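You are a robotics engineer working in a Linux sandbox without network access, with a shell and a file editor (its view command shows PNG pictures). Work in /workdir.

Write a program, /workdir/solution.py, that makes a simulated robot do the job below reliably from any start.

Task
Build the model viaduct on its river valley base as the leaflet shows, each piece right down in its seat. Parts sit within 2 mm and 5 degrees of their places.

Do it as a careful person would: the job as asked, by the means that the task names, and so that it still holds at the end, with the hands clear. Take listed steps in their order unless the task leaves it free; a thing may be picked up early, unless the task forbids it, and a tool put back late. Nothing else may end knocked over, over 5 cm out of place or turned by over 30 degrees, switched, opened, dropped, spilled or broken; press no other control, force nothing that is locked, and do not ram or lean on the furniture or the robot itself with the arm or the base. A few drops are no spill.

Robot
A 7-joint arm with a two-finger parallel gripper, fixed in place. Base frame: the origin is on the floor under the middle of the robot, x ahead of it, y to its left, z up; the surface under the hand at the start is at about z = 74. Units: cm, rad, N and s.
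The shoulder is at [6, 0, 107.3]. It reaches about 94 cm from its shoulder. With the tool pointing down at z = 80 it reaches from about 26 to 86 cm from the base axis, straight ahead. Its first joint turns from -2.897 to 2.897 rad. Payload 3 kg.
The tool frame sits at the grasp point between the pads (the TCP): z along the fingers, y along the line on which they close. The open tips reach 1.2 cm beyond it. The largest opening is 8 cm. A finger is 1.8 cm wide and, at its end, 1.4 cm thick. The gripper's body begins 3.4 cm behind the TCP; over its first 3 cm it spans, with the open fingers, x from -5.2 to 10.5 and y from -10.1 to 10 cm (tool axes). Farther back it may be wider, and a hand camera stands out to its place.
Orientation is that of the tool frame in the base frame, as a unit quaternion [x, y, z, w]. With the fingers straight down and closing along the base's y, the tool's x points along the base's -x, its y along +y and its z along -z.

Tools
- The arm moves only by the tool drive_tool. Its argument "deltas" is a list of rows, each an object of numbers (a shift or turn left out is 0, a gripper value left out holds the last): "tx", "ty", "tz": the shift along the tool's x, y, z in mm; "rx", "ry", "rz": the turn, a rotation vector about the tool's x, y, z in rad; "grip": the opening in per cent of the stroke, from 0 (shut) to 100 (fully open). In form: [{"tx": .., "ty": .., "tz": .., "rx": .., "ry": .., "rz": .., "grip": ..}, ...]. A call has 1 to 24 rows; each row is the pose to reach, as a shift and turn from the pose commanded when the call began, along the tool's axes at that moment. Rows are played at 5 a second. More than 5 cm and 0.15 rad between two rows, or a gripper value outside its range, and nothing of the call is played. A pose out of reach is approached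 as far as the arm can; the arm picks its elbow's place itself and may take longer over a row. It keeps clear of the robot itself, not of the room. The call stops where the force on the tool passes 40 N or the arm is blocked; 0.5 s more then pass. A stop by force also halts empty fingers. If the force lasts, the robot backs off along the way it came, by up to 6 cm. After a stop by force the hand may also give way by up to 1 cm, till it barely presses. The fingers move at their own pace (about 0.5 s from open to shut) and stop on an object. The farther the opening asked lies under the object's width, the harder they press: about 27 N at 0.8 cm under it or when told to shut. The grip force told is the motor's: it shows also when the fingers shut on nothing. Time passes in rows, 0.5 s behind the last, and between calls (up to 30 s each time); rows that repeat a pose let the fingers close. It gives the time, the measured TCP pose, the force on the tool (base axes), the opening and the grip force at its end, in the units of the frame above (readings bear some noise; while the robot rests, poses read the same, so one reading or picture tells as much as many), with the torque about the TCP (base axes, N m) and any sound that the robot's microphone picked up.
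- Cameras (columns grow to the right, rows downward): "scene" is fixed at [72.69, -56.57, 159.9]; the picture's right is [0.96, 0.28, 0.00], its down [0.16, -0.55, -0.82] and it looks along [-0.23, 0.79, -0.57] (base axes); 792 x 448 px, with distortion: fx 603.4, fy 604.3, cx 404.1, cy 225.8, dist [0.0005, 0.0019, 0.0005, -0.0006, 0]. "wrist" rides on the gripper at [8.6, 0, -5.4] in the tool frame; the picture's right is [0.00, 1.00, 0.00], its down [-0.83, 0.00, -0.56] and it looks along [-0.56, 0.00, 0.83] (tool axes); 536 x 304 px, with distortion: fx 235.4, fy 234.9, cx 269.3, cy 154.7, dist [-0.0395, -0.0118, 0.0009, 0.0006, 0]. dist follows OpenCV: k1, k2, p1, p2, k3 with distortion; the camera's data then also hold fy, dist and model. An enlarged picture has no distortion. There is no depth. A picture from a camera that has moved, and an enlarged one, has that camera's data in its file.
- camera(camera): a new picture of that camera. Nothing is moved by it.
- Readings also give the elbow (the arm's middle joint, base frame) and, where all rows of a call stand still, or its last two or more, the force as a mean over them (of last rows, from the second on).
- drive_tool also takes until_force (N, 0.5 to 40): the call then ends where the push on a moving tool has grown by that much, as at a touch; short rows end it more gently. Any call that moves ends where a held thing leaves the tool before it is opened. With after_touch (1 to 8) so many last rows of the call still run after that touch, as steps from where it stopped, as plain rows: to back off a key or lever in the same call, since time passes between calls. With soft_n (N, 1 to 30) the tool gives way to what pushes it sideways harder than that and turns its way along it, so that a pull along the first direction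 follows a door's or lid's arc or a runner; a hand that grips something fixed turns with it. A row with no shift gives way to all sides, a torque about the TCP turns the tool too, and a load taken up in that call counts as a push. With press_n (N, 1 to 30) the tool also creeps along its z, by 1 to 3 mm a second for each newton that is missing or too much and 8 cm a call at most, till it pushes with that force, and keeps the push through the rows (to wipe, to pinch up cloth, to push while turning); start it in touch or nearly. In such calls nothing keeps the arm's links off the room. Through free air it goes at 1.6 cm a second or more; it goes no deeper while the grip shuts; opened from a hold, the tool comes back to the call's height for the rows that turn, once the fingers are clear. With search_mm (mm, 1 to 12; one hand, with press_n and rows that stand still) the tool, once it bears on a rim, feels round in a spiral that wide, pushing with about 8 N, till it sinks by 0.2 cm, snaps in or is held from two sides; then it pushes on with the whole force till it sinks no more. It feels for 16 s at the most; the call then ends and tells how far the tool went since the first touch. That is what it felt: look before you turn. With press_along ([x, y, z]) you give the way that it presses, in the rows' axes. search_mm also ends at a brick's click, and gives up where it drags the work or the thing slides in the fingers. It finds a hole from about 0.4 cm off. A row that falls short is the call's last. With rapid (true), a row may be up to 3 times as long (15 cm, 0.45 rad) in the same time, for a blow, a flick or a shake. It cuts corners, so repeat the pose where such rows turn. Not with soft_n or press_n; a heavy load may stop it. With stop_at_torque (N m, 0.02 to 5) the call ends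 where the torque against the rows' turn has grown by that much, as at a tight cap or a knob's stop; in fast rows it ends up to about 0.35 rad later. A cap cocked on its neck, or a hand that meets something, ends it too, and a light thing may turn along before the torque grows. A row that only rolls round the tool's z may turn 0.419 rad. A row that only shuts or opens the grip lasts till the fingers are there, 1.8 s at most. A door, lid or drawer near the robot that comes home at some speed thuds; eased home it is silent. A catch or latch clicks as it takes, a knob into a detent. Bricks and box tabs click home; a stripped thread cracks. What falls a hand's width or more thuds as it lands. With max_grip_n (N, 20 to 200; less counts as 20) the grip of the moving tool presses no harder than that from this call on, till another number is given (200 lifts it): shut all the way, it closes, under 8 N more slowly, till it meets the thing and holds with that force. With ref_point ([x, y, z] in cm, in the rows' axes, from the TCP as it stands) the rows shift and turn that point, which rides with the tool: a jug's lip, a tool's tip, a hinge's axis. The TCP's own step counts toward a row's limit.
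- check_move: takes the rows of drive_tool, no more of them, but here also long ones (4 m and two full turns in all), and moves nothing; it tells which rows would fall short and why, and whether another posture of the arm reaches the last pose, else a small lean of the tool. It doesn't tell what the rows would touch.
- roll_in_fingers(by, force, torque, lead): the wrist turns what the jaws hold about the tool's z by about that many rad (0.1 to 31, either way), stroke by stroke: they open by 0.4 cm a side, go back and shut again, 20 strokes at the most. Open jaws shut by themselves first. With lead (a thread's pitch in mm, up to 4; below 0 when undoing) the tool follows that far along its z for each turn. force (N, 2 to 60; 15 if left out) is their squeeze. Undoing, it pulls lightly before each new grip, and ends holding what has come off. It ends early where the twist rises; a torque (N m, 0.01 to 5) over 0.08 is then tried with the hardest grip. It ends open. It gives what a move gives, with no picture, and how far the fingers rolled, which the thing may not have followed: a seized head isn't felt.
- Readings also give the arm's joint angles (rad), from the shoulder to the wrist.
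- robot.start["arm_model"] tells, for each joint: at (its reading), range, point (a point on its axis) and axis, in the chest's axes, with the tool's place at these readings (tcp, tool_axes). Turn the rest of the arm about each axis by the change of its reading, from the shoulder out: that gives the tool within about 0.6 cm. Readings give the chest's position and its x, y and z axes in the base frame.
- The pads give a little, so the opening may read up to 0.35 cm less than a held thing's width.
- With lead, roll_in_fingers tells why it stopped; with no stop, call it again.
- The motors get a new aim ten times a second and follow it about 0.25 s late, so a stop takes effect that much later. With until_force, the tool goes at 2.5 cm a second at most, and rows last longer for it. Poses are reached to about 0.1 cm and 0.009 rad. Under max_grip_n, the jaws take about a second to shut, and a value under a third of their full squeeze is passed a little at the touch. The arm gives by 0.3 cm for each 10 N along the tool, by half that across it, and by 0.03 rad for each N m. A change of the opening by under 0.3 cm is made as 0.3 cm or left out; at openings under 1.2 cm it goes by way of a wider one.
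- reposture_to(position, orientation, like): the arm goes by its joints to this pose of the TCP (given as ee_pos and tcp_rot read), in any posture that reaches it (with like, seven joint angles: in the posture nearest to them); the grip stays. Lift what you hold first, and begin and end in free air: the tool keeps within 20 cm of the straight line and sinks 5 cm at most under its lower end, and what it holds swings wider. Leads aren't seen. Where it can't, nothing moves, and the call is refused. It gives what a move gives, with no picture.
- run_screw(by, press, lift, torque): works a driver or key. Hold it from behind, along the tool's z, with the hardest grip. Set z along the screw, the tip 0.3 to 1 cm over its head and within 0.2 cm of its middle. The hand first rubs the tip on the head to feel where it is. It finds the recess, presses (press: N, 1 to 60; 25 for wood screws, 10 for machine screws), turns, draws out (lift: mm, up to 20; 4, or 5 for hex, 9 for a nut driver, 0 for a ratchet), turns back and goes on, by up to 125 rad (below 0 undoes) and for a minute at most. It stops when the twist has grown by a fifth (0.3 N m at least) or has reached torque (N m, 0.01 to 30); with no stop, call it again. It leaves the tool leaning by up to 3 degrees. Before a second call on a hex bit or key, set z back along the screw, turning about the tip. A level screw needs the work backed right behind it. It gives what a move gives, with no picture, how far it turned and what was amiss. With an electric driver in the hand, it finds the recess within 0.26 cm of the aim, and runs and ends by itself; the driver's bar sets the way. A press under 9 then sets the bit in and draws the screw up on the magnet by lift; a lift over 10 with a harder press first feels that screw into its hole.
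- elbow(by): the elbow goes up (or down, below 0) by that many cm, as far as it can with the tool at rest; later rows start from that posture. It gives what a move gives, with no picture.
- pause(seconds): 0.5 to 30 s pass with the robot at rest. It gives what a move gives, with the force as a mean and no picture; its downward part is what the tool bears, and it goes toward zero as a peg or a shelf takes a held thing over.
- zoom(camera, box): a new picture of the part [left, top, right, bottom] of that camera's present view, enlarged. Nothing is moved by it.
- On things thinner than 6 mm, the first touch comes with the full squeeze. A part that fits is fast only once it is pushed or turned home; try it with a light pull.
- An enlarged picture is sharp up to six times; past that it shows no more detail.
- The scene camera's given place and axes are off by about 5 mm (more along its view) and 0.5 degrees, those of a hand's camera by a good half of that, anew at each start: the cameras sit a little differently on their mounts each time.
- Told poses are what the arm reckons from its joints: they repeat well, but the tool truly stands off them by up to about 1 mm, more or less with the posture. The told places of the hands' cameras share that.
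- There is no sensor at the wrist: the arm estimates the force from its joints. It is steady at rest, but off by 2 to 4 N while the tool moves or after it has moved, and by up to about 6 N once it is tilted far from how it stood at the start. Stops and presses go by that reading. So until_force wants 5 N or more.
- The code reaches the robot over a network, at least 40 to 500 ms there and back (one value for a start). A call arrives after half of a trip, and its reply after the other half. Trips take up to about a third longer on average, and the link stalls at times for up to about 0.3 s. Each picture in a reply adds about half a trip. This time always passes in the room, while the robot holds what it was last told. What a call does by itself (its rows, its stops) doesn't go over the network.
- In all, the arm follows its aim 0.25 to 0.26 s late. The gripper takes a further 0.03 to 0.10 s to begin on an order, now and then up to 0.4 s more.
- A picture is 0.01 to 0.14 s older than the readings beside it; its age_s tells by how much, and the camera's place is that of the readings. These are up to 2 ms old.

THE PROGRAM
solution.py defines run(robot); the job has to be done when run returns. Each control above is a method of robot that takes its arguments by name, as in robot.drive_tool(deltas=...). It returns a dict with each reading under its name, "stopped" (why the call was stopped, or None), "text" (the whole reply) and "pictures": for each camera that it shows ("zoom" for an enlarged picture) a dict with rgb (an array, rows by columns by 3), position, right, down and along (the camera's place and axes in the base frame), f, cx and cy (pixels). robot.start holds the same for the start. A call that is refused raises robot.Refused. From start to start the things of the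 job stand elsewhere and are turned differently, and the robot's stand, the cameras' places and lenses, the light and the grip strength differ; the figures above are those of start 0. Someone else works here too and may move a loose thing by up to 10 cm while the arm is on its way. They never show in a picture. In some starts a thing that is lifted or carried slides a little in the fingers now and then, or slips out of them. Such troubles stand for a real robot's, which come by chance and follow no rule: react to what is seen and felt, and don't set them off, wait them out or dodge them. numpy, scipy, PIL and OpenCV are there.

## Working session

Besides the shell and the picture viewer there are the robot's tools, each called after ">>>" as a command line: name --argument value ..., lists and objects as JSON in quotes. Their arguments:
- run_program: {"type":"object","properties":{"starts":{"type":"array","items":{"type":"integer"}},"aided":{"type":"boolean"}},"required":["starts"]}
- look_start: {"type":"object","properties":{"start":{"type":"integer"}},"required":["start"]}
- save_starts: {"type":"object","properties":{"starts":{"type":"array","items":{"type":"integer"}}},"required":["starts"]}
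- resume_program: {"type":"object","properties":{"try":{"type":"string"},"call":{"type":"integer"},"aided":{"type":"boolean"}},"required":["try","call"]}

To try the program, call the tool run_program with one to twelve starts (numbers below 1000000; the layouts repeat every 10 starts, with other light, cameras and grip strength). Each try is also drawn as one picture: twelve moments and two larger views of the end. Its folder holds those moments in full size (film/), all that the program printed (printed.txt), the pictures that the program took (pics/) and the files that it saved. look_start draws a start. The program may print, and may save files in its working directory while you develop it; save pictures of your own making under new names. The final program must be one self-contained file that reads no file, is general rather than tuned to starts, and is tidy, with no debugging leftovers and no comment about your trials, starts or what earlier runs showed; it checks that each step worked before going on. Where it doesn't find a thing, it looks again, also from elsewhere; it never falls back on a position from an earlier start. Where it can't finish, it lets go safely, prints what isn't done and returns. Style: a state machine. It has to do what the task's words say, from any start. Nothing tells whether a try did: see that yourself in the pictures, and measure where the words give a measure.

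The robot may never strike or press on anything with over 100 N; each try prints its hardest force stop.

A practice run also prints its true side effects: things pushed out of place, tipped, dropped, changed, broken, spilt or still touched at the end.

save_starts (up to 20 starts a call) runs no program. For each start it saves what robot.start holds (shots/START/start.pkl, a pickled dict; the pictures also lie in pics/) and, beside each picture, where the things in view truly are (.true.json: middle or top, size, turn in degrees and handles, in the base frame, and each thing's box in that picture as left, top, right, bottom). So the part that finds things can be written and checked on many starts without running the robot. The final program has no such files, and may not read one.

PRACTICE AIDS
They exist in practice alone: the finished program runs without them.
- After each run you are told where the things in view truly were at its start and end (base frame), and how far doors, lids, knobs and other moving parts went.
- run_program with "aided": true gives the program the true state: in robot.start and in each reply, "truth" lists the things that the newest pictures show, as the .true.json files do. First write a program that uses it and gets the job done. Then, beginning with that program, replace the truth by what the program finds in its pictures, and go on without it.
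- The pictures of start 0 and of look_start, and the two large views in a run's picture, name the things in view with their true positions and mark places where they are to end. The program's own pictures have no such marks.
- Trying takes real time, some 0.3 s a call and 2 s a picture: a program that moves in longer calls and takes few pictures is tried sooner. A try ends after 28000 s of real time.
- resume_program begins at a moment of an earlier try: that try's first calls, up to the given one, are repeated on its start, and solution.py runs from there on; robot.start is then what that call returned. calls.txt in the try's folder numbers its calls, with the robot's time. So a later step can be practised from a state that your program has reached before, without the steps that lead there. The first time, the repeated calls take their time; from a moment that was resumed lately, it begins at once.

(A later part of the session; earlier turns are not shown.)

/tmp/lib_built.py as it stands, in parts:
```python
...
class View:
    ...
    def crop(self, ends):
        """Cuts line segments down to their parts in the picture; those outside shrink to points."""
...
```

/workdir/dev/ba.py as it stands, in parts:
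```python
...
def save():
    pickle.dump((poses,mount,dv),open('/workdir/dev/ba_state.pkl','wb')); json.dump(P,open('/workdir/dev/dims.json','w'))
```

```bash
cd /workdir; cat dev/builder.py | tail -n +341
```

```text
            return self.setback("the part keeps moving", 5, self.select)
        return self.grasp

    def grasp(self):
        arm, job, part = self.arm, self.job, self.job.part
        aim = part.in_jaws(job.grip) @ job.grip.tool
        over = raised(aim, arm.aim[2, 3] - aim[2, 3] - 0.5)
        arm.follow(arm.path(arm.aim, over, 0.5) + arm.path(over, aim, 0.65), until_force=8)
        if offset(arm.tool, aim) < 0.35:
            if arm.stopped:
                arm.slide(UP * 0.2)
            arm.set_opening(0)
            if not self.dropped():
                # The jaws centre and square the part, so only a miss within their plane remains.
                miss = pose_twist(inverse(arm.tool) @ aim) * (1, 0, 1, 0, 1, 0)
                job.gripped = job.held = twist_pose(miss) @ inverse(job.grip.tool)
                self.carrying = True
                self.measure_held([self.cameras.look("wrist", part.corners)], GRIPPED)
                return self.pull_tray if job.tow else self.carry
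            arm.set_opening(job.taking)
        arm.move(self.above(arm.aim, 1.8), 1.5)
        part.failed_grips[job.grip] += 1
        return self.setback(f"the {part.kind.name} could not be gripped", 4, self.select)

    def pull_tray(self):
        """Draws a tray back from the viaduct by the parapet in the jaws, which is still in its holder."""
        arm, job, start = self.arm, self.job, self.arm.tool
        arm.slide(-2.0 * self.bench.base.pose[:3, 1], 0.3, until_force=10)
        for body in job.tow:
            body.pose = pose((arm.tool - start)[:3, 3] * (1, 1, 0)) @ body.pose
        job.origin, self.bench.pulled = job.part.pose, True
        return self.carry

    def carry(self):
        arm, stopover = self.arm, self.job.step is None
        arrived = arm.slide(UP * 1.5, 0.7) and self.travel(self.above(self.hover(0), 3.0 if stopover else 1.0))
        if self.dropped():
            return self.slipped_out()
        if not arrived:
            return self.setback("the way is blocked", 2, self.carry)
        return self.set_down if stopover else self.align

    def measure_held(self, views, priors=HELD):
        arm, job = self.arm, self.job
        job.part.pose = arm.tool @ job.gripped
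        found = refit(views, [job.part], self.bench.things, arm.tool, priors, 0.35)
        job.held = inverse(arm.tool) @ job.part.pose
        if priors is not HELD or offset(job.held, job.gripped) > 0.2:
            job.gripped = job.held
        return found

    # ---- putting it down

    def over_goal(self, height, aside):
        """The pose that, without any turn, brings the part over its goal; with `aside` None only to the height."""
        arm, held = self.arm, self.job.held
        shift = (self.hover(height, aside or 0) @ held - arm.tool @ held)[:3, 3] * (UP if aside is None else 1)
        return pose(arm.tool[:3, 3] + shift, arm.aim[:3, :3])

    def lower(self, height, aside, step, force, touching=True):
        """Sets the part over its goal, then goes straight down to a height."""
        arm, goal = self.arm, self.over_goal(height, aside)
        over = raised(goal, (arm.aim - goal)[2, 3] - 0.15)
        return arm.follow([over] + arm.path(over, goal, step), None, touching, until_force=force)

    def set_down(self):
        """Stands the part on a tray."""
        job = self.job
        if self.measure_held([self.cameras.look("wrist")]):
            self.arm.move(self.above(self.hover(0), 1.0), 0.5, until_force=8)
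        self.lower(0.3, 0, 0.6, 8) and self.lower(-0.8, None, 0.15, 6)
        if self.dropped():
            return self.slipped_out()
        if self.height_left() > 1.5:
            self.bench.no_room.append(Part(job.part.kind, self.target()))
            return self.setback(f"the {job.part.kind.name} cannot be set down", 3, self.put_back)
        job.part.pose = self.target()
        job.part.stopovers += 1
        self.last_seen[job.part.kind] = job.part.middle
        return self.shift_grip if job.part.kind is PARAPET and job.part.lie == 0 else self.release

    def shift_grip(self):
        """A parapet would topple off its tongue, so the fingers stay close round it on their way to the next grip."""
        bench, job = self.bench, self.job
        alike = [grip for grip in PARAPET.grips if grip.tool[:3, 1] @ job.grip.tool[:3, 1] > 0]
        onward = bench.to_seat([job.part], bench.next_step, alike)
        if not onward:
            return self.release
        self.arm.set_opening(job.grip.width + 0.6)
        self.job, self.carrying = onward, False
        return self.grasp

    def measure(self):
        """Finds the held part and the model in the same pictures, so that the camera's errors cancel."""
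        arm, job = self.arm, self.job
        job.part.pose = arm.tool @ job.held
        views = self.pictures_of(np.vstack([job.part.corners, apply(self.target(), job.part.shape.hull)]))
        return self.refit_model(views, self.target()) & self.measure_held(views)

    def straighten(self, height, aside):
        """Corrects the hand till the part hangs true over its goal."""
        arm, job = self.arm, self.job
        for _ in range(6):
            aim = self.hover(height, aside)
            askew = pose(job.part.pose[:3, 3], self.target()[:3, :3])
            if (offset(aim @ job.held, job.part.pose, job.part.shape.hull, 2) < 0.3
                    and offset(askew, job.part.pose, job.part.shape.hull) < 0.2
                    and offset(askew, job.part.pose, job.part.kind.foot, 2) < 0.055 + job.part.shape.radius / 300):
                break
            if not arm.nudge(aim, self.bench.base.pose[:3, 0]):
                return False
            self.measure()
        return True

    def descend(self, height, aside):
        """Lowers the part freely to a height and straightens it there. False if it has met something."""
        job, before = self.job, self.job.gripped
        if not self.lower(height, aside, 0.45, 9, touching=False):
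            return False
        self.measure()
        pushed_up = job.part.corners - apply(self.arm.tool @ before, job.part.shape.hull)
        return (job.gripped is before or pushed_up[:, 2].max() < 0) and self.straighten(height, 0)

    def feel(self, height):
        """Lowers the part just into a narrow place, and feels for the way in if it comes to bear on the rim."""
        self.lower(height, 0, 0.25, 10)
        if self.height_left() > height + 0.15 and not self.dropped():
            self.arm.feel_down()
        return self.height_left() < height + 0.15

    def align(self):
        """Brings the part down to just over the first narrow place: a gap between two neighbours, or its seat."""
        bench, job = self.bench, self.job
        bench.lay_flat(bench.base.pose)
        if not self.measure():
            return self.look_again("is not to be seen over its seat")
        sides, top = bench.neighbours(job.step)
        between, aside = len(sides) == 2, -0.2 * sum(sides)
        if (self.straighten(job.part.pose[2, 3] - self.target()[2, 3], aside)
                and self.descend(top + 0.4 if between else job.part.kind.entry + 0.6, aside)):
            return self.pass_between if between else self.insert
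        return self.back_off

    def pass_between(self):
        """One end of the part dips in between its neighbours with room to spare and is brought up against one of
        them. The other end then has all the play to itself."""
        arm, job = self.arm, self.job
        top = self.bench.neighbours(job.step)[1]
        level, ways = self.over_goal(top, 0), []
        for side in SIDES:
            edge = pose(self.target()[:3, 3], self.bench.base.pose[:3, :3]) @ pose((side * SPAN / 2, 0, top))
            ways.append([edge @ twist_pose(np.array([side * along, 0, height, 0, side * tilt, 0]))
                         @ inverse(edge) @ level for along, height, tilt in DIP])
        way = max(ways, key=lambda poses: min(arm.posture(place)[0] for place in poses))
        passed = arm.follow(way, touching=True, until_force=10) and self.descend(job.part.kind.entry + 0.5, None)
        return self.insert if passed else self.back_off

    def insert(self):
        """Pushes the part home. A parapet would turn in the fingers on the rim, so it is always felt in first."""
        job = self.job
        if self.height_left() < 0.2:
            self.lower(-0.8, None, 0.2, PUSH)
        elif job.part.kind is not PARAPET and job.part.tries % 2 == 0:
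            self.lower(-0.8, 0, 0.2, PUSH)
        elif self.feel(job.part.kind.entry - 0.35):
            self.lower(-0.8, None, 0.2, PUSH)
        return self.release if self.height_left() < 0.2 or self.dropped() else self.back_off

    def back_off(self):
        self.arm.move(self.above(self.arm.aim, 3.0), 1.0)
        self.job.part.tries += 1
        return self.look_again("does not go down into its seat")

    def look_again(self, reason):
        if self.dropped():
            return self.slipped_out()
        return self.setback(f"the {self.job.part.kind.name} {reason}", 5, self.look_aside)

    def look_aside(self):
        """Looks at the model and the held part from in front of the viaduct.

        A part that no longer sits in the fingers as it was taken is set down and taken anew."""
        job = self.job
        self.travel(raised(pose(-7 * self.bench.base.pose[:3, 1]) @ self.arm.aim, 1))
        if self.dropped():
            return self.slipped_out()
        job.part.pose = self.arm.tool @ job.held
        views = self.pictures_of(job.part.corners)
        self.refit_model(views, self.target(), PUSHED_ASIDE)
        if self.measure_held(views, SHAKEN) and offset(job.held, inverse(job.grip.tool)) < 0.15:
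            return self.carry
        return self.put_back

    def put_back(self):
        job = self.job
        job.part.pose = job.origin
        back = self.bench.placing(job.part, [(0, job.grip, job.taking)], job.part.lie, [job.grip])
        job.step, job.goal = None, back.goal if back else job.origin
        return self.carry

    def unhook(self):
        """A part that has slid may be caught in a pad by a ledge. With the jaws ajar, the hand sinks to where it
        took hold, and more firmly if it is held up."""
        arm, job = self.arm, self.job
        taken = arm.tool @ job.held @ job.grip.tool
        for beyond, force in ((0.0, 12), (0.6, 22), (1.2, 30)):
            if (arm.tool - taken)[2, 3] > 0.25:
                arm.set_opening(job.grip.width + 0.55)
                arm.slide(UP * ((taken - arm.aim)[2, 3] - beyond), 0.15, touching=True, until_force=force)

    def release(self):
        arm, job = self.arm, self.job
        job.part.pose = self.target()
        self.unhook()
        arm.set_opening(job.leaving)
        self.carrying = False
        over = self.above(arm.aim, 1.8)
        aside = pose(-4 * self.bench.base.pose[:3, 1] * (job.part.kind is PARAPET and job.step is not None)) @ over
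        arm.follow(arm.path(arm.aim, over, 1.5) + arm.path(over, self.above(aside, 1.8), 2.5))
        return self.verify

    # ---- checking

    def seat_gap(self, views, part, step, patch):
        """How far a patch of a part is beside or over its place in the model; infinite if it is not to be seen."""
        bench = self.bench
        bench.lay_flat(bench.base.pose)
        part.pose = bench.seat(step)
        self.refit_model(views, part.pose @ pose(patch.mean(axis=0)))
        part.pose = bench.seat(step)
        if not refit(views, [part], bench.things, part.pose @ pose(patch.mean(axis=0)), SEATED, 0.35):
            return np.inf
        shifts = apply(part.pose, patch) - apply(bench.seat(step), patch)
        return np.linalg.norm(np.maximum(shifts, (-np.inf, -np.inf, 0)), axis=1).max()

    def check_seat(self, part, step, views):
        """Enters a part as built if it sits in its seat, looking again from elsewhere while in doubt.

        Gives None in that case, else the state that mends it. The long track is checked at each end."""
        skin, front = part.kind.skin, yaw_of(self.bench.base.pose) - np.pi / 2
        patches = [skin[skin[:, 2] > skin[:, 2].max() - 7]]
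        if part.kind is TRACK:
            patches, views = [skin[skin[:, 0] * side > 10] for side in SIDES], None
        for patch in patches:
            points, gaps = apply(self.bench.seat(step), patch), []
            for look in chain([views] if views else [], (self.close_look(points, front + by) for by in (0, 0.7))):
                gaps.append((self.seat_gap(look, part, step, patch), part.pose))
                if gaps[-1][0] < 0.25:
                    break
            else:
                for _, part.pose in cheapest_first(gaps)[:1]:
                    return self.setback(f"the {part.kind.name} is not seated", 3, self.select)
                return self.lose(part, "has left its seat")
        self.bench.enter(part, step)
        return None

    def verify(self):
        job, part = self.job, self.job.part
        views = None if part.kind is TRACK and job.step else self.pictures_of(part.corners)
        there = not views or self.refit_part(views, part)
        if not there and self.came_along():
            return self.setback(f"the {part.kind.name} clings to the hand", 3, self.carry)
        if job.step is not None:
            return self.check_seat(part, job.step, views) or self.select
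        return self.select if there else self.lose(part, "has moved")

    def came_along(self):
        """Shuts the jaws to feel whether the part has clung to a finger. If so, it is held again."""
        self.arm.set_opening(0)
        self.carrying = not self.dropped()
        if not self.carrying:
            self.arm.set_opening(self.job.leaving)
        return self.carrying

    def last_look(self):
        """Makes sure that the pieces which nothing holds down are still in their seats."""
        bench = self.bench
        for x in (-SPAN, 0, SPAN):
            steps = [step for step, (kind, seat) in enumerate(LEAFLET) if kind is PARAPET and seat[0, 3] == x]
            views = self.close_look(np.vstack([bench.built[step].corners for step in steps]),
                                    yaw_of(bench.base.pose) - np.pi / 2)
            for step in steps:
                bench.loose.append(bench.built.pop(step))
                mend = self.check_seat(bench.loose[-1], step, views)
                if mend:
                    return mend
        self.rise_to(30)
        print("The viaduct is built.")
        return None

    # ---- when all else fails

    def start_afresh(self):
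        """Puts down what the hand holds, and has stock taken anew."""
        done = len(self.bench.built)
        self.fresh_starts[done] += 1
        self.setbacks.clear()
        self.surveyed = False
        if not self.carrying:
            return self.select
        return self.put_back if self.fresh_starts[done] <= 3 else self.give_up

    def give_up(self):
        undone = Counter(kind.name for step, (kind, _) in enumerate(LEAFLET) if step not in self.bench.built)
        print("Not done:", ", ".join(f"{count} x {name}" for name, count in undone.items()))
        if self.carrying:
            self.arm.slide(UP * (TABLE - self.arm.aim[2, 3]), 0.4, until_force=8)
            self.arm.set_opening(self.job.taking)
        self.rise_to(30)
        return None


def run(robot):
    Builder(robot).run()
```

>>> run_program --starts '[130,131,132,133,134,135,136,137,138,139]'

```text
start 130: the program ran to its end; ended at 656 s after 365 calls; force stops 0; side effects: none; picture: runs/057_start130/film.png
truly, at the start (base frame, cm): river valley base middle [45.3, 58.7, 76.2], turned -52.0 degrees; pier footing middle [53.0, 22.7, 76.1], turned -39.0 degrees; viaduct pier middle [61.0, 29.5, 77.6], turned -39.0 degrees; viaduct abutment middle [66.6, 37.8, 81.9], turned -39.0 degrees; pier footing middle [57.8, 18.8, 76.1], turned -39.0 degrees; viaduct pier middle [67.2, 24.5, 77.6], turned -39.0 degrees; viaduct abutment middle [73.8, 32.0, 81.9], turned -39.0 degrees; viaduct arch middle [4.5, 73.5, 77.9], turned -59.0 degrees; viaduct arch middle [13.5, 78.8, 77.9], turned -59.0 degrees; viaduct arch middle [22.4, 84.1, 77.9], turned -59.0 degrees; ballasted track middle [29.0, 43.1, 75.2], turned -45.0 degrees; brick parapet middle [22.8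, 56.7, 76.0], turned -45.0 degrees; brick parapet middle [32.7, 46.8, 76.0], turned -45.0 degrees; brick parapet middle [42.6, 36.9, 76.0], turned -45.0 degrees; brick parapet middle [25.3, 59.3, 76.0], turned -45.0 degrees; brick parapet middle [35.2, 49.4, 76.0], turned -45.0 degrees
truly, at the end (base frame, cm): river valley base middle [45.3, 58.7, 76.2], turned -52.0 degrees; pier footing middle [43.5, 64.1, 76.9], turned -52.0 degrees; viaduct pier middle [43.5, 64.1, 80.6], turned -52.0 degrees; viaduct abutment middle [36.1, 73.4, 84.9], turned 129.0 degrees; pier footing middle [50.2, 55.7, 76.9], turned -52.0 degrees; viaduct pier middle [50.2, 55.7, 80.6], turned -52.0 degrees; viaduct abutment middle [57.6, 46.3, 84.9], turned -52.0 degrees; viaduct arch middle [40.2, 68.4, 86.4], turned -52.0 degrees; viaduct arch middle [53.6, 51.4, 86.4], turned -51.0 degrees; viaduct arch middle [46.9, 59.9, 86.4], turned -52.0 degrees; ballasted track middle [46.9, 59.8, 90.3], turned -52.0 degrees; brick parapet middle [42.0, 69.8, 90.5], turned -52.0 degrees; brick parapet middle [48.7, 61.3, 90.5], turned -52.0 degrees; brick parapet middle [51.8, 50.0, 90.5], turned -52.0 degrees; brick parapet middle [55.4, 52.9, 90.5], turned -51.0 degrees; brick parapet middle [38.4, 66.9, 90.5], turned -52.0 degrees
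The viaduct is built.
built 17 calls 365 clock 656 real 1102

start 131: the program ran to its end; ended at 699 s after 378 calls; force stops 0; side effects: none; picture: runs/057_start131/film.png
truly, at the start (base frame, cm): river valley base middle [44.2, 58.6, 76.2], turned -50.0 degrees; pier footing middle [51.0, 24.0, 76.1], turned -44.0 degrees; viaduct pier middle [59.6, 30.0, 77.6], turned -44.0 degrees; viaduct abutment middle [66.0, 37.8, 81.9], turned -44.0 degrees; pier footing middle [55.5, 19.7, 76.1], turned -44.0 degrees; viaduct pier middle [65.4, 24.5, 77.6], turned -44.0 degrees; viaduct abutment middle [72.6, 31.4, 81.9], turned -44.0 degrees; viaduct arch middle [5.2, 72.2, 77.9], turned -54.0 degrees; viaduct arch middle [13.6, 78.4, 77.9], turned -54.0 degrees; viaduct arch middle [22.0, 84.6, 77.9], turned -54.0 degrees; ballasted track middle [29.5, 41.9, 75.2], turned -45.0 degrees; brick parapet middle [23.2, 55.5, 76.0], turned -45.0 degrees; brick parapet middle [33.1, 45.6, 76.0], turned -45.0 degrees; brick parapet middle [43.0, 35.7, 76.0], turned -45.0 degrees; brick parapet middle [25.8, 58.0, 76.0], turned -45.0 degrees; brick parapet middle [35.7, 48.1, 76.0], turned -45.0 degrees
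truly, at the end (base frame, cm): river valley base middle [44.2, 58.6, 76.2], turned -50.0 degrees; pier footing middle [42.2, 64.0, 76.9], turned -50.0 degrees; viaduct pier middle [42.2, 64.0, 80.6], turned -50.0 degrees; viaduct abutment middle [34.6, 73.2, 84.9], turned 130.0 degrees; pier footing middle [49.2, 55.7, 76.9], turned -50.0 degrees; viaduct pier middle [49.2, 55.7, 80.6], turned -50.0 degrees; viaduct abutment middle [56.8, 46.6, 84.9], turned -50.0 degrees; viaduct arch middle [38.8, 68.2, 86.4], turned -50.0 degrees; viaduct arch middle [52.7, 51.6, 86.4], turned -50.0 degrees; viaduct arch middle [45.7, 59.9, 86.4], turned -50.0 degrees; ballasted track middle [45.7, 59.8, 90.3], turned -50.0 degrees; brick parapet middle [40.5, 69.7, 90.5], turned -50.0 degrees; brick parapet middle [47.4, 61.4, 90.5], turned -50.0 degrees; brick parapet middle [51.0, 50.1, 90.5], turned 130.0 degrees; brick parapet middle [54.4, 53.0, 90.5], turned -50.0 degrees; brick parapet middle [37.1, 66.7, 90.5], turned -50.0 degrees
The viaduct is built.
built 17 calls 378 clock 699 real 1210

start 132: the program ran to its end; ended at 729 s after 414 calls; force stops 0; side effects: none; picture: runs/057_start132/film.png
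truly, at the start (base frame, cm): river valley base middle [44.6, 60.1, 76.2], turned -41.0 degrees; pier footing middle [50.1, 22.7, 76.1], turned -42.0 degrees; viaduct pier middle [58.5, 28.9, 77.6], turned -42.0 degrees; viaduct abutment middle [64.6, 36.9, 81.9], turned -42.0 degrees; pier footing middle [54.7, 18.5, 76.1], turned -42.0 degrees; viaduct pier middle [64.4, 23.5, 77.6], turned -42.0 degrees; viaduct abutment middle [71.4, 30.7, 81.9], turned -42.0 degrees; viaduct arch middle [6.4, 68.5, 77.9], turned -40.0 degrees; viaduct arch middle [13.1, 76.4, 77.9], turned -40.0 degrees; viaduct arch middle [19.9, 84.4, 77.9], turned -40.0 degrees; ballasted track middle [29.4, 42.0, 75.2], turned -39.0 degrees; brick parapet middle [21.7, 54.9, 76.0], turned -39.0 degrees; brick parapet middle [32.6, 46.1, 76.0], turned -39.0 degrees; brick parapet middle [43.5, 37.3, 76.0], turned -39.0 degrees; brick parapet middle [24.0, 57.7, 76.0], turned -39.0 degrees; brick parapet middle [34.9, 48.9, 76.0], turned -39.0 degrees
truly, at the end (base frame, cm): river valley base middle [44.6, 60.1, 76.2], turned -41.0 degrees; pier footing middle [41.8, 65.2, 76.9], turned -41.0 degrees; viaduct pier middle [41.9, 65.2, 80.6], turned -41.0 degrees; viaduct abutment middle [32.9, 73.0, 84.9], turned 139.0 degrees; pier footing middle [50.0, 58.1, 76.9], turned -41.0 degrees; viaduct pier middle [50.0, 58.1, 80.6], turned -41.0 degrees; viaduct abutment middle [59.0, 50.2, 84.9], turned -41.0 degrees; viaduct arch middle [37.8, 68.7, 86.4], turned -41.0 degrees; viaduct arch middle [54.1, 54.5, 86.4], turned 139.0 degrees; viaduct arch middle [45.9, 61.6, 86.4], turned -41.0 degrees; ballasted track middle [45.9, 61.5, 90.3], turned -41.0 degrees; brick parapet middle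 [39.3, 70.4, 90.5], turned -41.0 degrees; brick parapet middle [47.5, 63.3, 90.5], turned -41.0 degrees; brick parapet middle [52.6, 52.7, 90.5], turned -41.0 degrees; brick parapet middle [55.6, 56.2, 90.5], turned 139.0 degrees; brick parapet middle [36.2, 66.9, 90.5], turned -41.0 degrees
The viaduct is built.
built 17 calls 414 clock 729 real 1269 9:the track does not go down into its seat; 9:the track does not go down into its seat; 9:the track does not go down into its seat

start 133: the program ran to its end; ended at 661 s after 398 calls; force stops 0; side effects: none; picture: runs/057_start133/film.png
truly, at the start (base frame, cm): river valley base middle [44.4, 58.6, 76.2], turned -47.0 degrees; pier footing middle [52.0, 26.1, 76.1], turned -48.0 degrees; viaduct pier middle [61.0, 31.5, 77.6], turned -48.0 degrees; viaduct abutment middle [67.9, 38.7, 81.9], turned -48.0 degrees; pier footing middle [56.1, 21.5, 76.1], turned -48.0 degrees; viaduct pier middle [66.3, 25.5, 77.6], turned -48.0 degrees; viaduct abutment middle [74.1, 31.9, 81.9], turned -48.0 degrees; viaduct arch middle [4.7, 70.9, 77.9], turned -48.0 degrees; viaduct arch middle [12.4, 77.9, 77.9], turned -48.0 degrees; viaduct arch middle [20.1, 84.9, 77.9], turned -48.0 degrees; ballasted track middle [29.3, 43.7, 75.2], turned -46.0 degrees; brick parapet middle [23.4, 57.5, 76.0], turned -46.0 degrees; brick parapet middle [33.1, 47.3, 76.0], turned -46.0 degrees; brick parapet middle [42.8, 37.2, 76.0], turned -46.0 degrees; brick parapet middle [26.1, 59.9, 76.0], turned -46.0 degrees; brick parapet middle [35.7, 49.8, 76.0], turned -46.0 degrees
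truly, at the end (base frame, cm): river valley base middle [44.4, 58.6, 76.2], turned -47.0 degrees; pier footing middle [42.2, 63.9, 76.9], turned -47.0 degrees; viaduct pier middle [42.3, 64.0, 80.6], turned -47.0 degrees; viaduct abutment middle [34.2, 72.7, 84.9], turned 133.0 degrees; pier footing middle [49.6, 56.0, 76.9], turned -47.0 degrees; viaduct pier middle [49.6, 56.0, 80.6], turned -47.0 degrees; viaduct abutment middle [57.7, 47.2, 84.9], turned -47.0 degrees; viaduct arch middle [38.6, 67.9, 86.4], turned -47.0 degrees; viaduct arch middle [53.3, 52.0, 86.4], turned -47.0 degrees; viaduct arch middle [45.9, 60.0, 86.4], turned -47.0 degrees; ballasted track middle [46.0, 59.9, 90.3], turned -47.0 degrees; brick parapet middle [40.3, 69.5, 90.5], turned -47.0 degrees; brick parapet middle [47.6, 61.6, 90.5], turned -47.0 degrees; brick parapet middle [51.6, 50.4, 90.5], turned -47.0 degrees; brick parapet middle [55.0, 53.6, 90.5], turned -47.0 degrees; brick parapet middle [37.0, 66.4, 90.5], turned -47.0 degrees
The viaduct is built.
built 17 calls 398 clock 661 real 1114 1:the pier footing is not where it was

start 134: the program ran to its end; ended at 744 s after 377 calls; force stops 0; side effects: none; picture: runs/057_start134/film.png
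truly, at the start (base frame, cm): river valley base middle [45.0, 59.3, 76.2], turned -50.0 degrees; pier footing middle [52.2, 21.7, 76.1], turned -36.0 degrees; viaduct pier middle [59.9, 28.9, 77.6], turned -36.0 degrees; viaduct abutment middle [65.2, 37.4, 81.9], turned -36.0 degrees; pier footing middle [57.3, 18.1, 76.1], turned -36.0 degrees; viaduct pier middle [66.4, 24.2, 77.6], turned -36.0 degrees; viaduct abutment middle [72.6, 32.0, 81.9], turned -36.0 degrees; viaduct arch middle [0.8, 75.9, 77.9], turned -63.0 degrees; viaduct arch middle [10.1, 80.6, 77.9], turned -63.0 degrees; viaduct arch middle [19.3, 85.4, 77.9], turned -63.0 degrees; ballasted track middle [28.1, 43.9, 75.2], turned -49.0 degrees; brick parapet middle [22.8, 57.8, 76.0], turned -49.0 degrees; brick parapet middle [32.0, 47.3, 76.0], turned -49.0 degrees; brick parapet middle [41.2, 36.7, 76.0], turned -49.0 degrees; brick parapet middle [25.5, 60.2, 76.0], turned -49.0 degrees; brick parapet middle [34.7, 49.6, 76.0], turned -49.0 degrees
truly, at the end (base frame, cm): river valley base middle [45.0, 59.4, 76.2], turned -50.0 degrees; pier footing middle [43.1, 64.8, 76.9], turned -50.0 degrees; viaduct pier middle [43.2, 64.8, 80.6], turned -50.0 degrees; viaduct abutment middle [35.5, 73.9, 84.9], turned 130.0 degrees; pier footing middle [50.1, 56.5, 76.9], turned -50.0 degrees; viaduct pier middle [50.1, 56.5, 80.6], turned -50.0 degrees; viaduct abutment middle [57.7, 47.4, 84.9], turned -50.0 degrees; viaduct arch middle [39.7, 68.9, 86.4], turned -50.0 degrees; viaduct arch middle [53.6, 52.3, 86.4], turned -50.0 degrees; viaduct arch middle [46.7, 60.6, 86.4], turned -50.0 degrees; ballasted track middle [46.7, 60.6, 90.3], turned -50.0 degrees; brick parapet middle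 [41.5, 70.4, 90.5], turned -50.0 degrees; brick parapet middle [48.5, 62.1, 90.5], turned -50.0 degrees; brick parapet middle [51.8, 50.8, 90.5], turned -50.0 degrees; brick parapet middle [55.4, 53.8, 90.5], turned -50.0 degrees; brick parapet middle [37.9, 67.5, 90.5], turned -50.0 degrees
The viaduct is built.
built 17 calls 377 clock 744 real 1220

start 135: the program ran to its end; ended at 693 s after 390 calls; force stops 0; side effects: none; picture: runs/057_start135/film.png
truly, at the start (base frame, cm): river valley base middle [45.1, 57.9, 76.2], turned -40.0 degrees; pier footing middle [51.9, 25.2, 76.1], turned -46.0 degrees; viaduct pier middle [60.7, 31.0, 77.6], turned -46.0 degrees; viaduct abutment middle [67.3, 38.5, 81.9], turned -46.0 degrees; pier footing middle [56.2, 20.8, 76.1], turned -46.0 degrees; viaduct pier middle [66.2, 25.3, 77.6], turned -46.0 degrees; viaduct abutment middle [73.7, 32.0, 81.9], turned -46.0 degrees; viaduct arch middle [7.0, 73.6, 77.9], turned -54.0 degrees; viaduct arch middle [15.3, 79.7, 77.9], turned -54.0 degrees; viaduct arch middle [23.7, 85.9, 77.9], turned -54.0 degrees; ballasted track middle [28.0, 43.3, 75.2], turned -46.0 degrees; brick parapet middle [21.9, 57.0, 76.0], turned -46.0 degrees; brick parapet middle [31.7, 47.0, 76.0], turned -46.0 degrees; brick parapet middle [41.5, 37.0, 76.0], turned -46.0 degrees; brick parapet middle [24.5, 59.5, 76.0], turned -46.0 degrees; brick parapet middle [34.3, 49.5, 76.0], turned -46.0 degrees
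truly, at the end (base frame, cm): river valley base middle [45.1, 57.9, 76.2], turned -40.0 degrees; pier footing middle [42.2, 63.0, 76.9], turned -40.0 degrees; viaduct pier middle [42.2, 62.9, 80.6], turned -40.0 degrees; viaduct abutment middle [33.0, 70.6, 84.9], turned 140.0 degrees; pier footing middle [50.5, 56.0, 76.9], turned -40.0 degrees; viaduct pier middle [50.5, 56.0, 80.6], turned -40.0 degrees; viaduct abutment middle [59.7, 48.4, 84.9], turned -40.0 degrees; viaduct arch middle [38.1, 66.4, 86.4], turned -40.0 degrees; viaduct arch middle [46.3, 59.5, 86.4], turned -40.0 degrees; viaduct arch middle [54.7, 52.6, 86.4], turned 140.0 degrees; ballasted track middle [46.4, 59.5, 90.3], turned -40.0 degrees; brick parapet middle [39.5, 68.2, 90.5], turned -40.0 degrees; brick parapet middle [47.8, 61.3, 90.5], turned -40.0 degrees; brick parapet middle [44.8, 57.7, 90.5], turned -40.0 degrees; brick parapet middle [56.2, 54.4, 90.5], turned 140.0 degrees; brick parapet middle [36.6, 64.6, 90.5], turned -40.0 degrees
The viaduct is built.
built 17 calls 390 clock 693 real 1189 16:the hut is not where it was

start 136: the program ran to its end; ended at 737 s after 373 calls; force stops 0; side effects: none; picture: runs/057_start136/film.png
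truly, at the start (base frame, cm): river valley base middle [44.6, 59.4, 76.2], turned -41.0 degrees; pier footing middle [49.9, 24.9, 76.1], turned -47.0 degrees; viaduct pier middle [58.8, 30.4, 77.6], turned -47.0 degrees; viaduct abutment middle [65.6, 37.8, 81.9], turned -47.0 degrees; pier footing middle [54.1, 20.3, 76.1], turned -47.0 degrees; viaduct pier middle [64.3, 24.5, 77.6], turned -47.0 degrees; viaduct abutment middle [71.9, 31.1, 81.9], turned -47.0 degrees; viaduct arch middle [6.7, 72.3, 77.9], turned -50.0 degrees; viaduct arch middle [14.6, 79.0, 77.9], turned -50.0 degrees; viaduct arch middle [22.6, 85.8, 77.9], turned -50.0 degrees; ballasted track middle [29.0, 43.1, 75.2], turned -45.0 degrees; brick parapet middle [22.8, 56.7, 76.0], turned -45.0 degrees; brick parapet middle [32.7, 46.8, 76.0], turned -45.0 degrees; brick parapet middle [42.6, 36.9, 76.0], turned -45.0 degrees; brick parapet middle [25.3, 59.3, 76.0], turned -45.0 degrees; brick parapet middle [35.2, 49.4, 76.0], turned -45.0 degrees
truly, at the end (base frame, cm): river valley base middle [44.6, 59.5, 76.2], turned -41.0 degrees; pier footing middle [41.9, 64.5, 76.9], turned -41.0 degrees; viaduct pier middle [41.9, 64.6, 80.6], turned -41.0 degrees; viaduct abutment middle [33.0, 72.4, 84.9], turned 139.0 degrees; pier footing middle [50.0, 57.4, 76.9], turned -41.0 degrees; viaduct pier middle [50.0, 57.4, 80.6], turned -41.0 degrees; viaduct abutment middle [58.9, 49.5, 84.9], turned -41.0 degrees; viaduct arch middle [37.8, 68.1, 86.4], turned -41.0 degrees; viaduct arch middle [46.0, 61.0, 86.4], turned -41.0 degrees; viaduct arch middle [54.1, 53.8, 86.4], turned 139.0 degrees; ballasted track middle [46.0, 60.9, 90.3], turned -41.0 degrees; brick parapet middle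 [39.4, 69.8, 90.5], turned -42.0 degrees; brick parapet middle [47.5, 62.8, 90.5], turned -41.0 degrees; brick parapet middle [44.4, 59.3, 90.5], turned -41.0 degrees; brick parapet middle [55.6, 55.6, 90.5], turned 139.0 degrees; brick parapet middle [36.3, 66.4, 90.5], turned -41.0 degrees
The viaduct is built.
built 17 calls 373 clock 737 real 1248

start 137: the program ran to its end; ended at 705 s after 380 calls; force stops 0; side effects: none; picture: runs/057_start137/film.png
truly, at the start (base frame, cm): river valley base middle [45.9, 58.3, 76.2], turned -40.0 degrees; pier footing middle [52.1, 25.2, 76.1], turned -45.0 degrees; viaduct pier middle [60.8, 31.1, 77.6], turned -45.0 degrees; viaduct abutment middle [67.3, 38.7, 81.9], turned -45.0 degrees; pier footing middle [56.5, 20.9, 76.1], turned -45.0 degrees; viaduct pier middle [66.5, 25.5, 77.6], turned -45.0 degrees; viaduct abutment middle [73.8, 32.2, 81.9], turned -45.0 degrees; viaduct arch middle [7.5, 69.0, 77.9], turned -47.0 degrees; viaduct arch middle [15.1, 76.1, 77.9], turned -47.0 degrees; viaduct arch middle [22.7, 83.2, 77.9], turned -47.0 degrees; ballasted track middle [29.9, 41.8, 75.2], turned -44.0 degrees; brick parapet middle [23.4, 55.2, 76.0], turned -44.0 degrees; brick parapet middle [33.5, 45.5, 76.0], turned -44.0 degrees; brick parapet middle [43.6, 35.8, 76.0], turned -44.0 degrees; brick parapet middle [25.9, 57.8, 76.0], turned -44.0 degrees; brick parapet middle [36.0, 48.1, 76.0], turned -44.0 degrees
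truly, at the end (base frame, cm): river valley base middle [45.9, 58.3, 76.2], turned -40.0 degrees; pier footing middle [43.0, 63.3, 76.9], turned -40.0 degrees; viaduct pier middle [43.1, 63.3, 80.6], turned -40.0 degrees; viaduct abutment middle [33.9, 70.9, 84.9], turned 140.0 degrees; pier footing middle [51.3, 56.4, 76.9], turned -40.0 degrees; viaduct pier middle [51.4, 56.4, 80.6], turned -40.0 degrees; viaduct abutment middle [60.5, 48.8, 84.9], turned -40.0 degrees; viaduct arch middle [38.9, 66.8, 86.4], turned -40.0 degrees; viaduct arch middle [55.6, 53.0, 86.4], turned 140.0 degrees; viaduct arch middle [47.2, 59.8, 86.4], turned -40.0 degrees; ballasted track middle [47.2, 59.9, 90.3], turned -40.0 degrees; brick parapet middle [40.4, 68.5, 90.5], turned -39.0 degrees; brick parapet middle [48.7, 61.6, 90.5], turned -39.0 degrees; brick parapet middle [54.1, 51.2, 90.5], turned -39.0 degrees; brick parapet middle [57.1, 54.7, 90.5], turned 140.0 degrees; brick parapet middle [37.5, 65.0, 90.5], turned -40.0 degrees
The viaduct is built.
built 17 calls 380 clock 705 real 1179

start 138: the program ran to its end; ended at 710 s after 410 calls; force stops 0; side effects: none; picture: runs/057_start138/film.png
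truly, at the start (base frame, cm): river valley base middle [44.8, 58.1, 76.2], turned -43.0 degrees; pier footing middle [51.8, 24.3, 76.1], turned -44.0 degrees; viaduct pier middle [60.3, 30.4, 77.6], turned -44.0 degrees; viaduct abutment middle [66.7, 38.1, 81.9], turned -44.0 degrees; pier footing middle [56.3, 20.0, 76.1], turned -44.0 degrees; viaduct pier middle [66.1, 24.8, 77.6], turned -44.0 degrees; viaduct abutment middle [73.3, 31.8, 81.9], turned -44.0 degrees; viaduct arch middle [4.8, 70.7, 77.9], turned -50.0 degrees; viaduct arch middle [12.8, 77.4, 77.9], turned -50.0 degrees; viaduct arch middle [20.8, 84.1, 77.9], turned -50.0 degrees; ballasted track middle [28.9, 44.8, 75.2], turned -45.0 degrees; brick parapet middle [22.6, 58.3, 76.0], turned -45.0 degrees; brick parapet middle [32.6, 48.5, 76.0], turned -45.0 degrees; brick parapet middle [42.6, 38.6, 76.0], turned -45.0 degrees; brick parapet middle [25.1, 60.8, 76.0], turned -45.0 degrees; brick parapet middle [35.1, 51.0, 76.0], turned -45.0 degrees
truly, at the end (base frame, cm): river valley base middle [44.8, 58.1, 76.2], turned -43.0 degrees; pier footing middle [42.2, 63.3, 76.9], turned -43.0 degrees; viaduct pier middle [42.2, 63.2, 80.6], turned -43.0 degrees; viaduct abutment middle [33.5, 71.3, 84.9], turned 137.0 degrees; pier footing middle [50.1, 55.9, 76.9], turned -43.0 degrees; viaduct pier middle [50.2, 55.9, 80.6], turned -43.0 degrees; viaduct abutment middle [58.9, 47.8, 84.9], turned -43.0 degrees; viaduct arch middle [38.2, 66.9, 86.4], turned -43.0 degrees; viaduct arch middle [54.1, 52.2, 86.4], turned -43.0 degrees; viaduct arch middle [46.2, 59.6, 86.4], turned -43.0 degrees; ballasted track middle [46.2, 59.6, 90.3], turned -43.0 degrees; brick parapet middle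 [55.7, 53.9, 90.5], turned -43.0 degrees; brick parapet middle [39.8, 68.5, 90.5], turned -43.0 degrees; brick parapet middle [52.6, 50.5, 90.5], turned 137.0 degrees; brick parapet middle [47.8, 61.3, 90.5], turned -43.0 degrees; brick parapet middle [36.7, 65.2, 90.5], turned -42.0 degrees
The viaduct is built.
built 17 calls 410 clock 710 real 1220 0:the pier footing slipped out; 1:the pier footing slipped out; 16:the hut is not where it was

start 139: the program ran to its end; ended at 699 s after 373 calls; force stops 0; side effects: none; picture: runs/057_start139/film.png
truly, at the start (base frame, cm): river valley base middle [42.9, 57.8, 76.2], turned -44.0 degrees; pier footing middle [52.4, 25.2, 76.1], turned -43.0 degrees; viaduct pier middle [60.8, 31.4, 77.6], turned -43.0 degrees; viaduct abutment middle [67.0, 39.3, 81.9], turned -43.0 degrees; pier footing middle [56.9, 21.0, 76.1], turned -43.0 degrees; viaduct pier middle [66.7, 26.0, 77.6], turned -43.0 degrees; viaduct abutment middle [73.8, 33.1, 81.9], turned -43.0 degrees; viaduct arch middle [6.6, 71.8, 77.9], turned -53.0 degrees; viaduct arch middle [14.9, 78.1, 77.9], turned -53.0 degrees; viaduct arch middle [23.1, 84.4, 77.9], turned -53.0 degrees; ballasted track middle [29.0, 43.1, 75.2], turned -45.0 degrees; brick parapet middle [22.8, 56.7, 76.0], turned -45.0 degrees; brick parapet middle [32.7, 46.8, 76.0], turned -45.0 degrees; brick parapet middle [42.6, 36.9, 76.0], turned -45.0 degrees; brick parapet middle [25.3, 59.3, 76.0], turned -45.0 degrees; brick parapet middle [35.2, 49.4, 76.0], turned -45.0 degrees
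truly, at the end (base frame, cm): river valley base middle [42.9, 57.9, 76.2], turned -44.0 degrees; pier footing middle [40.4, 63.1, 76.9], turned -44.0 degrees; viaduct pier middle [40.4, 63.1, 80.6], turned -44.0 degrees; viaduct abutment middle [31.8, 71.3, 84.9], turned 137.0 degrees; pier footing middle [48.2, 55.6, 76.9], turned -44.0 degrees; viaduct pier middle [48.2, 55.6, 80.6], turned -44.0 degrees; viaduct abutment middle [56.7, 47.3, 84.9], turned -44.0 degrees; viaduct arch middle [36.5, 66.8, 86.4], turned -44.0 degrees; viaduct arch middle [44.2, 59.4, 86.4], turned -44.0 degrees; viaduct arch middle [52.1, 51.9, 86.4], turned -44.0 degrees; ballasted track middle [44.2, 59.3, 90.3], turned -44.0 degrees; brick parapet middle [53.6, 53.5, 90.5], turned -44.0 degrees; brick parapet middle [38.1, 68.5, 90.5], turned -44.0 degrees; brick parapet middle [42.6, 57.7, 90.5], turned -44.0 degrees; brick parapet middle [45.8, 61.0, 90.5], turned -44.0 degrees; brick parapet middle [34.9, 65.2, 90.5], turned -44.0 degrees
The viaduct is built.
built 17 calls 373 clock 699 real 1182
```

```bash
cd /workdir; python3 - <<'E'
from PIL import Image
import glob
ims=[]
for s in range(130,140):
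    im=Image.open(f'runs/057_start{s}/film.png'); print(im.size)
    ims.append(im.crop((0,615,im.size[0],985)))
w,h=ims[0].size
for k in range(2):
    o=Image.new('RGB',(w,h*5))
    for i in range(5): o.paste(ims[k*5+i],(0,h*i))
    o.save(f'/tmp/end{k}.png')
E
ls runs/057_start132 runs/057_start132/film; python3 dev/q.py 057_start132 "does not go" 40 2>&1 | head -120
```

```text
(1280, 1000)
(1280, 1000)
(1280, 1000)
(1280, 1000)
(1280, 1000)
(1280, 1000)
(1280, 1000)
(1280, 1000)
(1280, 1000)
(1280, 1000)
runs/057_start132:
calls.txt
dbg
film
film.png
log.txt
pics
printed.txt
snap
solution.py

runs/057_start132/film:
00_0s.png
01_30s.png
02_85s.png
03_120s.png
04_150s.png
05_187s.png
06_243s.png
07_304s.png
08_377s.png
09_495s.png
10_613s.png
11_729s.png
!! SETBACK the track does not go down into its seat
LOOK_ASIDE b9 
   #214 n=5  -> [41.31 56.40 97.62] yaw-41.5 lean0.5 F[-0.1 -0.2 -0.2] gap3.35/31  
   L125 base q=0.81 d=[0.01 -0.01 0.01] r=[0.0 -0.0 0.1]
   L126 track q=0.77 d=[0 0 -0.01] r=[-0.2 -0.5 0.0]
CARRY b9 
   #217 n=3  -> [41.34 56.43 99.17] yaw-41.5 lean0.5 F[1.5 -1.2 -0.9] gap3.35/31  
   #218 n=5  -> [45.95 61.66 94.58] yaw-41.5 lean0.1 F[0.2 0.4 1.2] gap3.35/31  
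ALIGN b9 
   L127 base q=0.97 d=[-0.04 0.01 0] r=[0.0 0.0 0.0]
   L128 track q=0.88 d=[0 0 -0.02] r=[0.3 -0.1 -0.0]
   #221 n=8 uf9 -> [45.88 61.60 92.21] yaw-41.5 lean0.1 F[0.5 -1.0 -1.1] gap3.35/31  
   L129 base q=0.83 d=[0.04 0.07 -0.03] r=[-0.2 0.1 -0.1]
   L130 track q=0.82 d=[0 0 -0.01] r=[0.0 -0.1 0.0]
INSERT b9 
   #224 n=6 uf10 -> [45.94 61.69 91.32] yaw-41.5 lean0.3 F[1.0 0.2 0.8] gap3.35/31  
   #225 n=7 uf14.0 -> [45.91 61.73 91.26] yaw-41.3 lean0.4 F[0.7 -0.6 1.6] gap3.35/31 STOP row 7: the force on the tool changed by as m
BACK_OFF b9 
   #226 n=8  -> [45.88 61.65 96.66] yaw-41.3 lean0.1 F[1.2 -1.0 -1.1] gap3.35/31  
!! SETBACK the track does not go down into its seat
LOOK_ASIDE b9 
   #227 n=5  -> [41.30 56.44 97.66] yaw-41.2 lean0.0 F[0.3 0.5 -0.6] gap3.35/32  
   L131 base q=0.86 d=[0.02 0 0.02] r=[0.0 -0.0 0.0]
   L132 track q=0.73 d=[0 0 -0.01] r=[-0.2 -0.2 -0.0]
CARRY b9 
   #230 n=3  -> [41.30 56.43 99.15] yaw-41.3 lean0.0 F[-0.5 -0.1 -1.5] gap3.35/31  
   #231 n=5  -> [45.99 61.71 94.56] yaw-41.4 lean0.4 F[0.6 0.3 -0.9] gap3.35/31  
ALIGN b9 
   L133 base q=0.96 d=[-0.02 0 -0] r=[-0.0 0.0 0.1]
   L134 track q=0.87 d=[0 0 -0.02] r=[0.4 -0.0 -0.0]
   #234 n=8 uf9 -> [45.92 61.65 92.14] yaw-41.4 lean0.5 F[1.1 -0.2 -0.3] gap3.35/31  
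   L135 base q=0.83 d=[0.06 0.07 -0.01] r=[-0.2 0.1 -0.1]
   L136 track q=0.79 d=[0 0 0.01] r=[0.1 -0.0 0.0]
INSERT b9 
   #237 n=13 uf14.0 -> [45.95 61.78 91.26] yaw-41.5 lean0.3 F[0.1 -0.6 1.3] gap3.35/31 STOP row 12: the force on the tool changed by as
BACK_OFF b9 
   #238 n=7  -> [45.98 61.73 96.57] yaw-41.4 lean0.5 F[0.6 -0.9 0.0] gap3.35/31  
!! SETBACK the track does not go down into its seat
LOOK_ASIDE b9 
   #239 n=5  -> [41.40 56.43 97.62] yaw-41.3 lean0.5 F[1.5 -0.1 -0.2] gap3.35/31  
```

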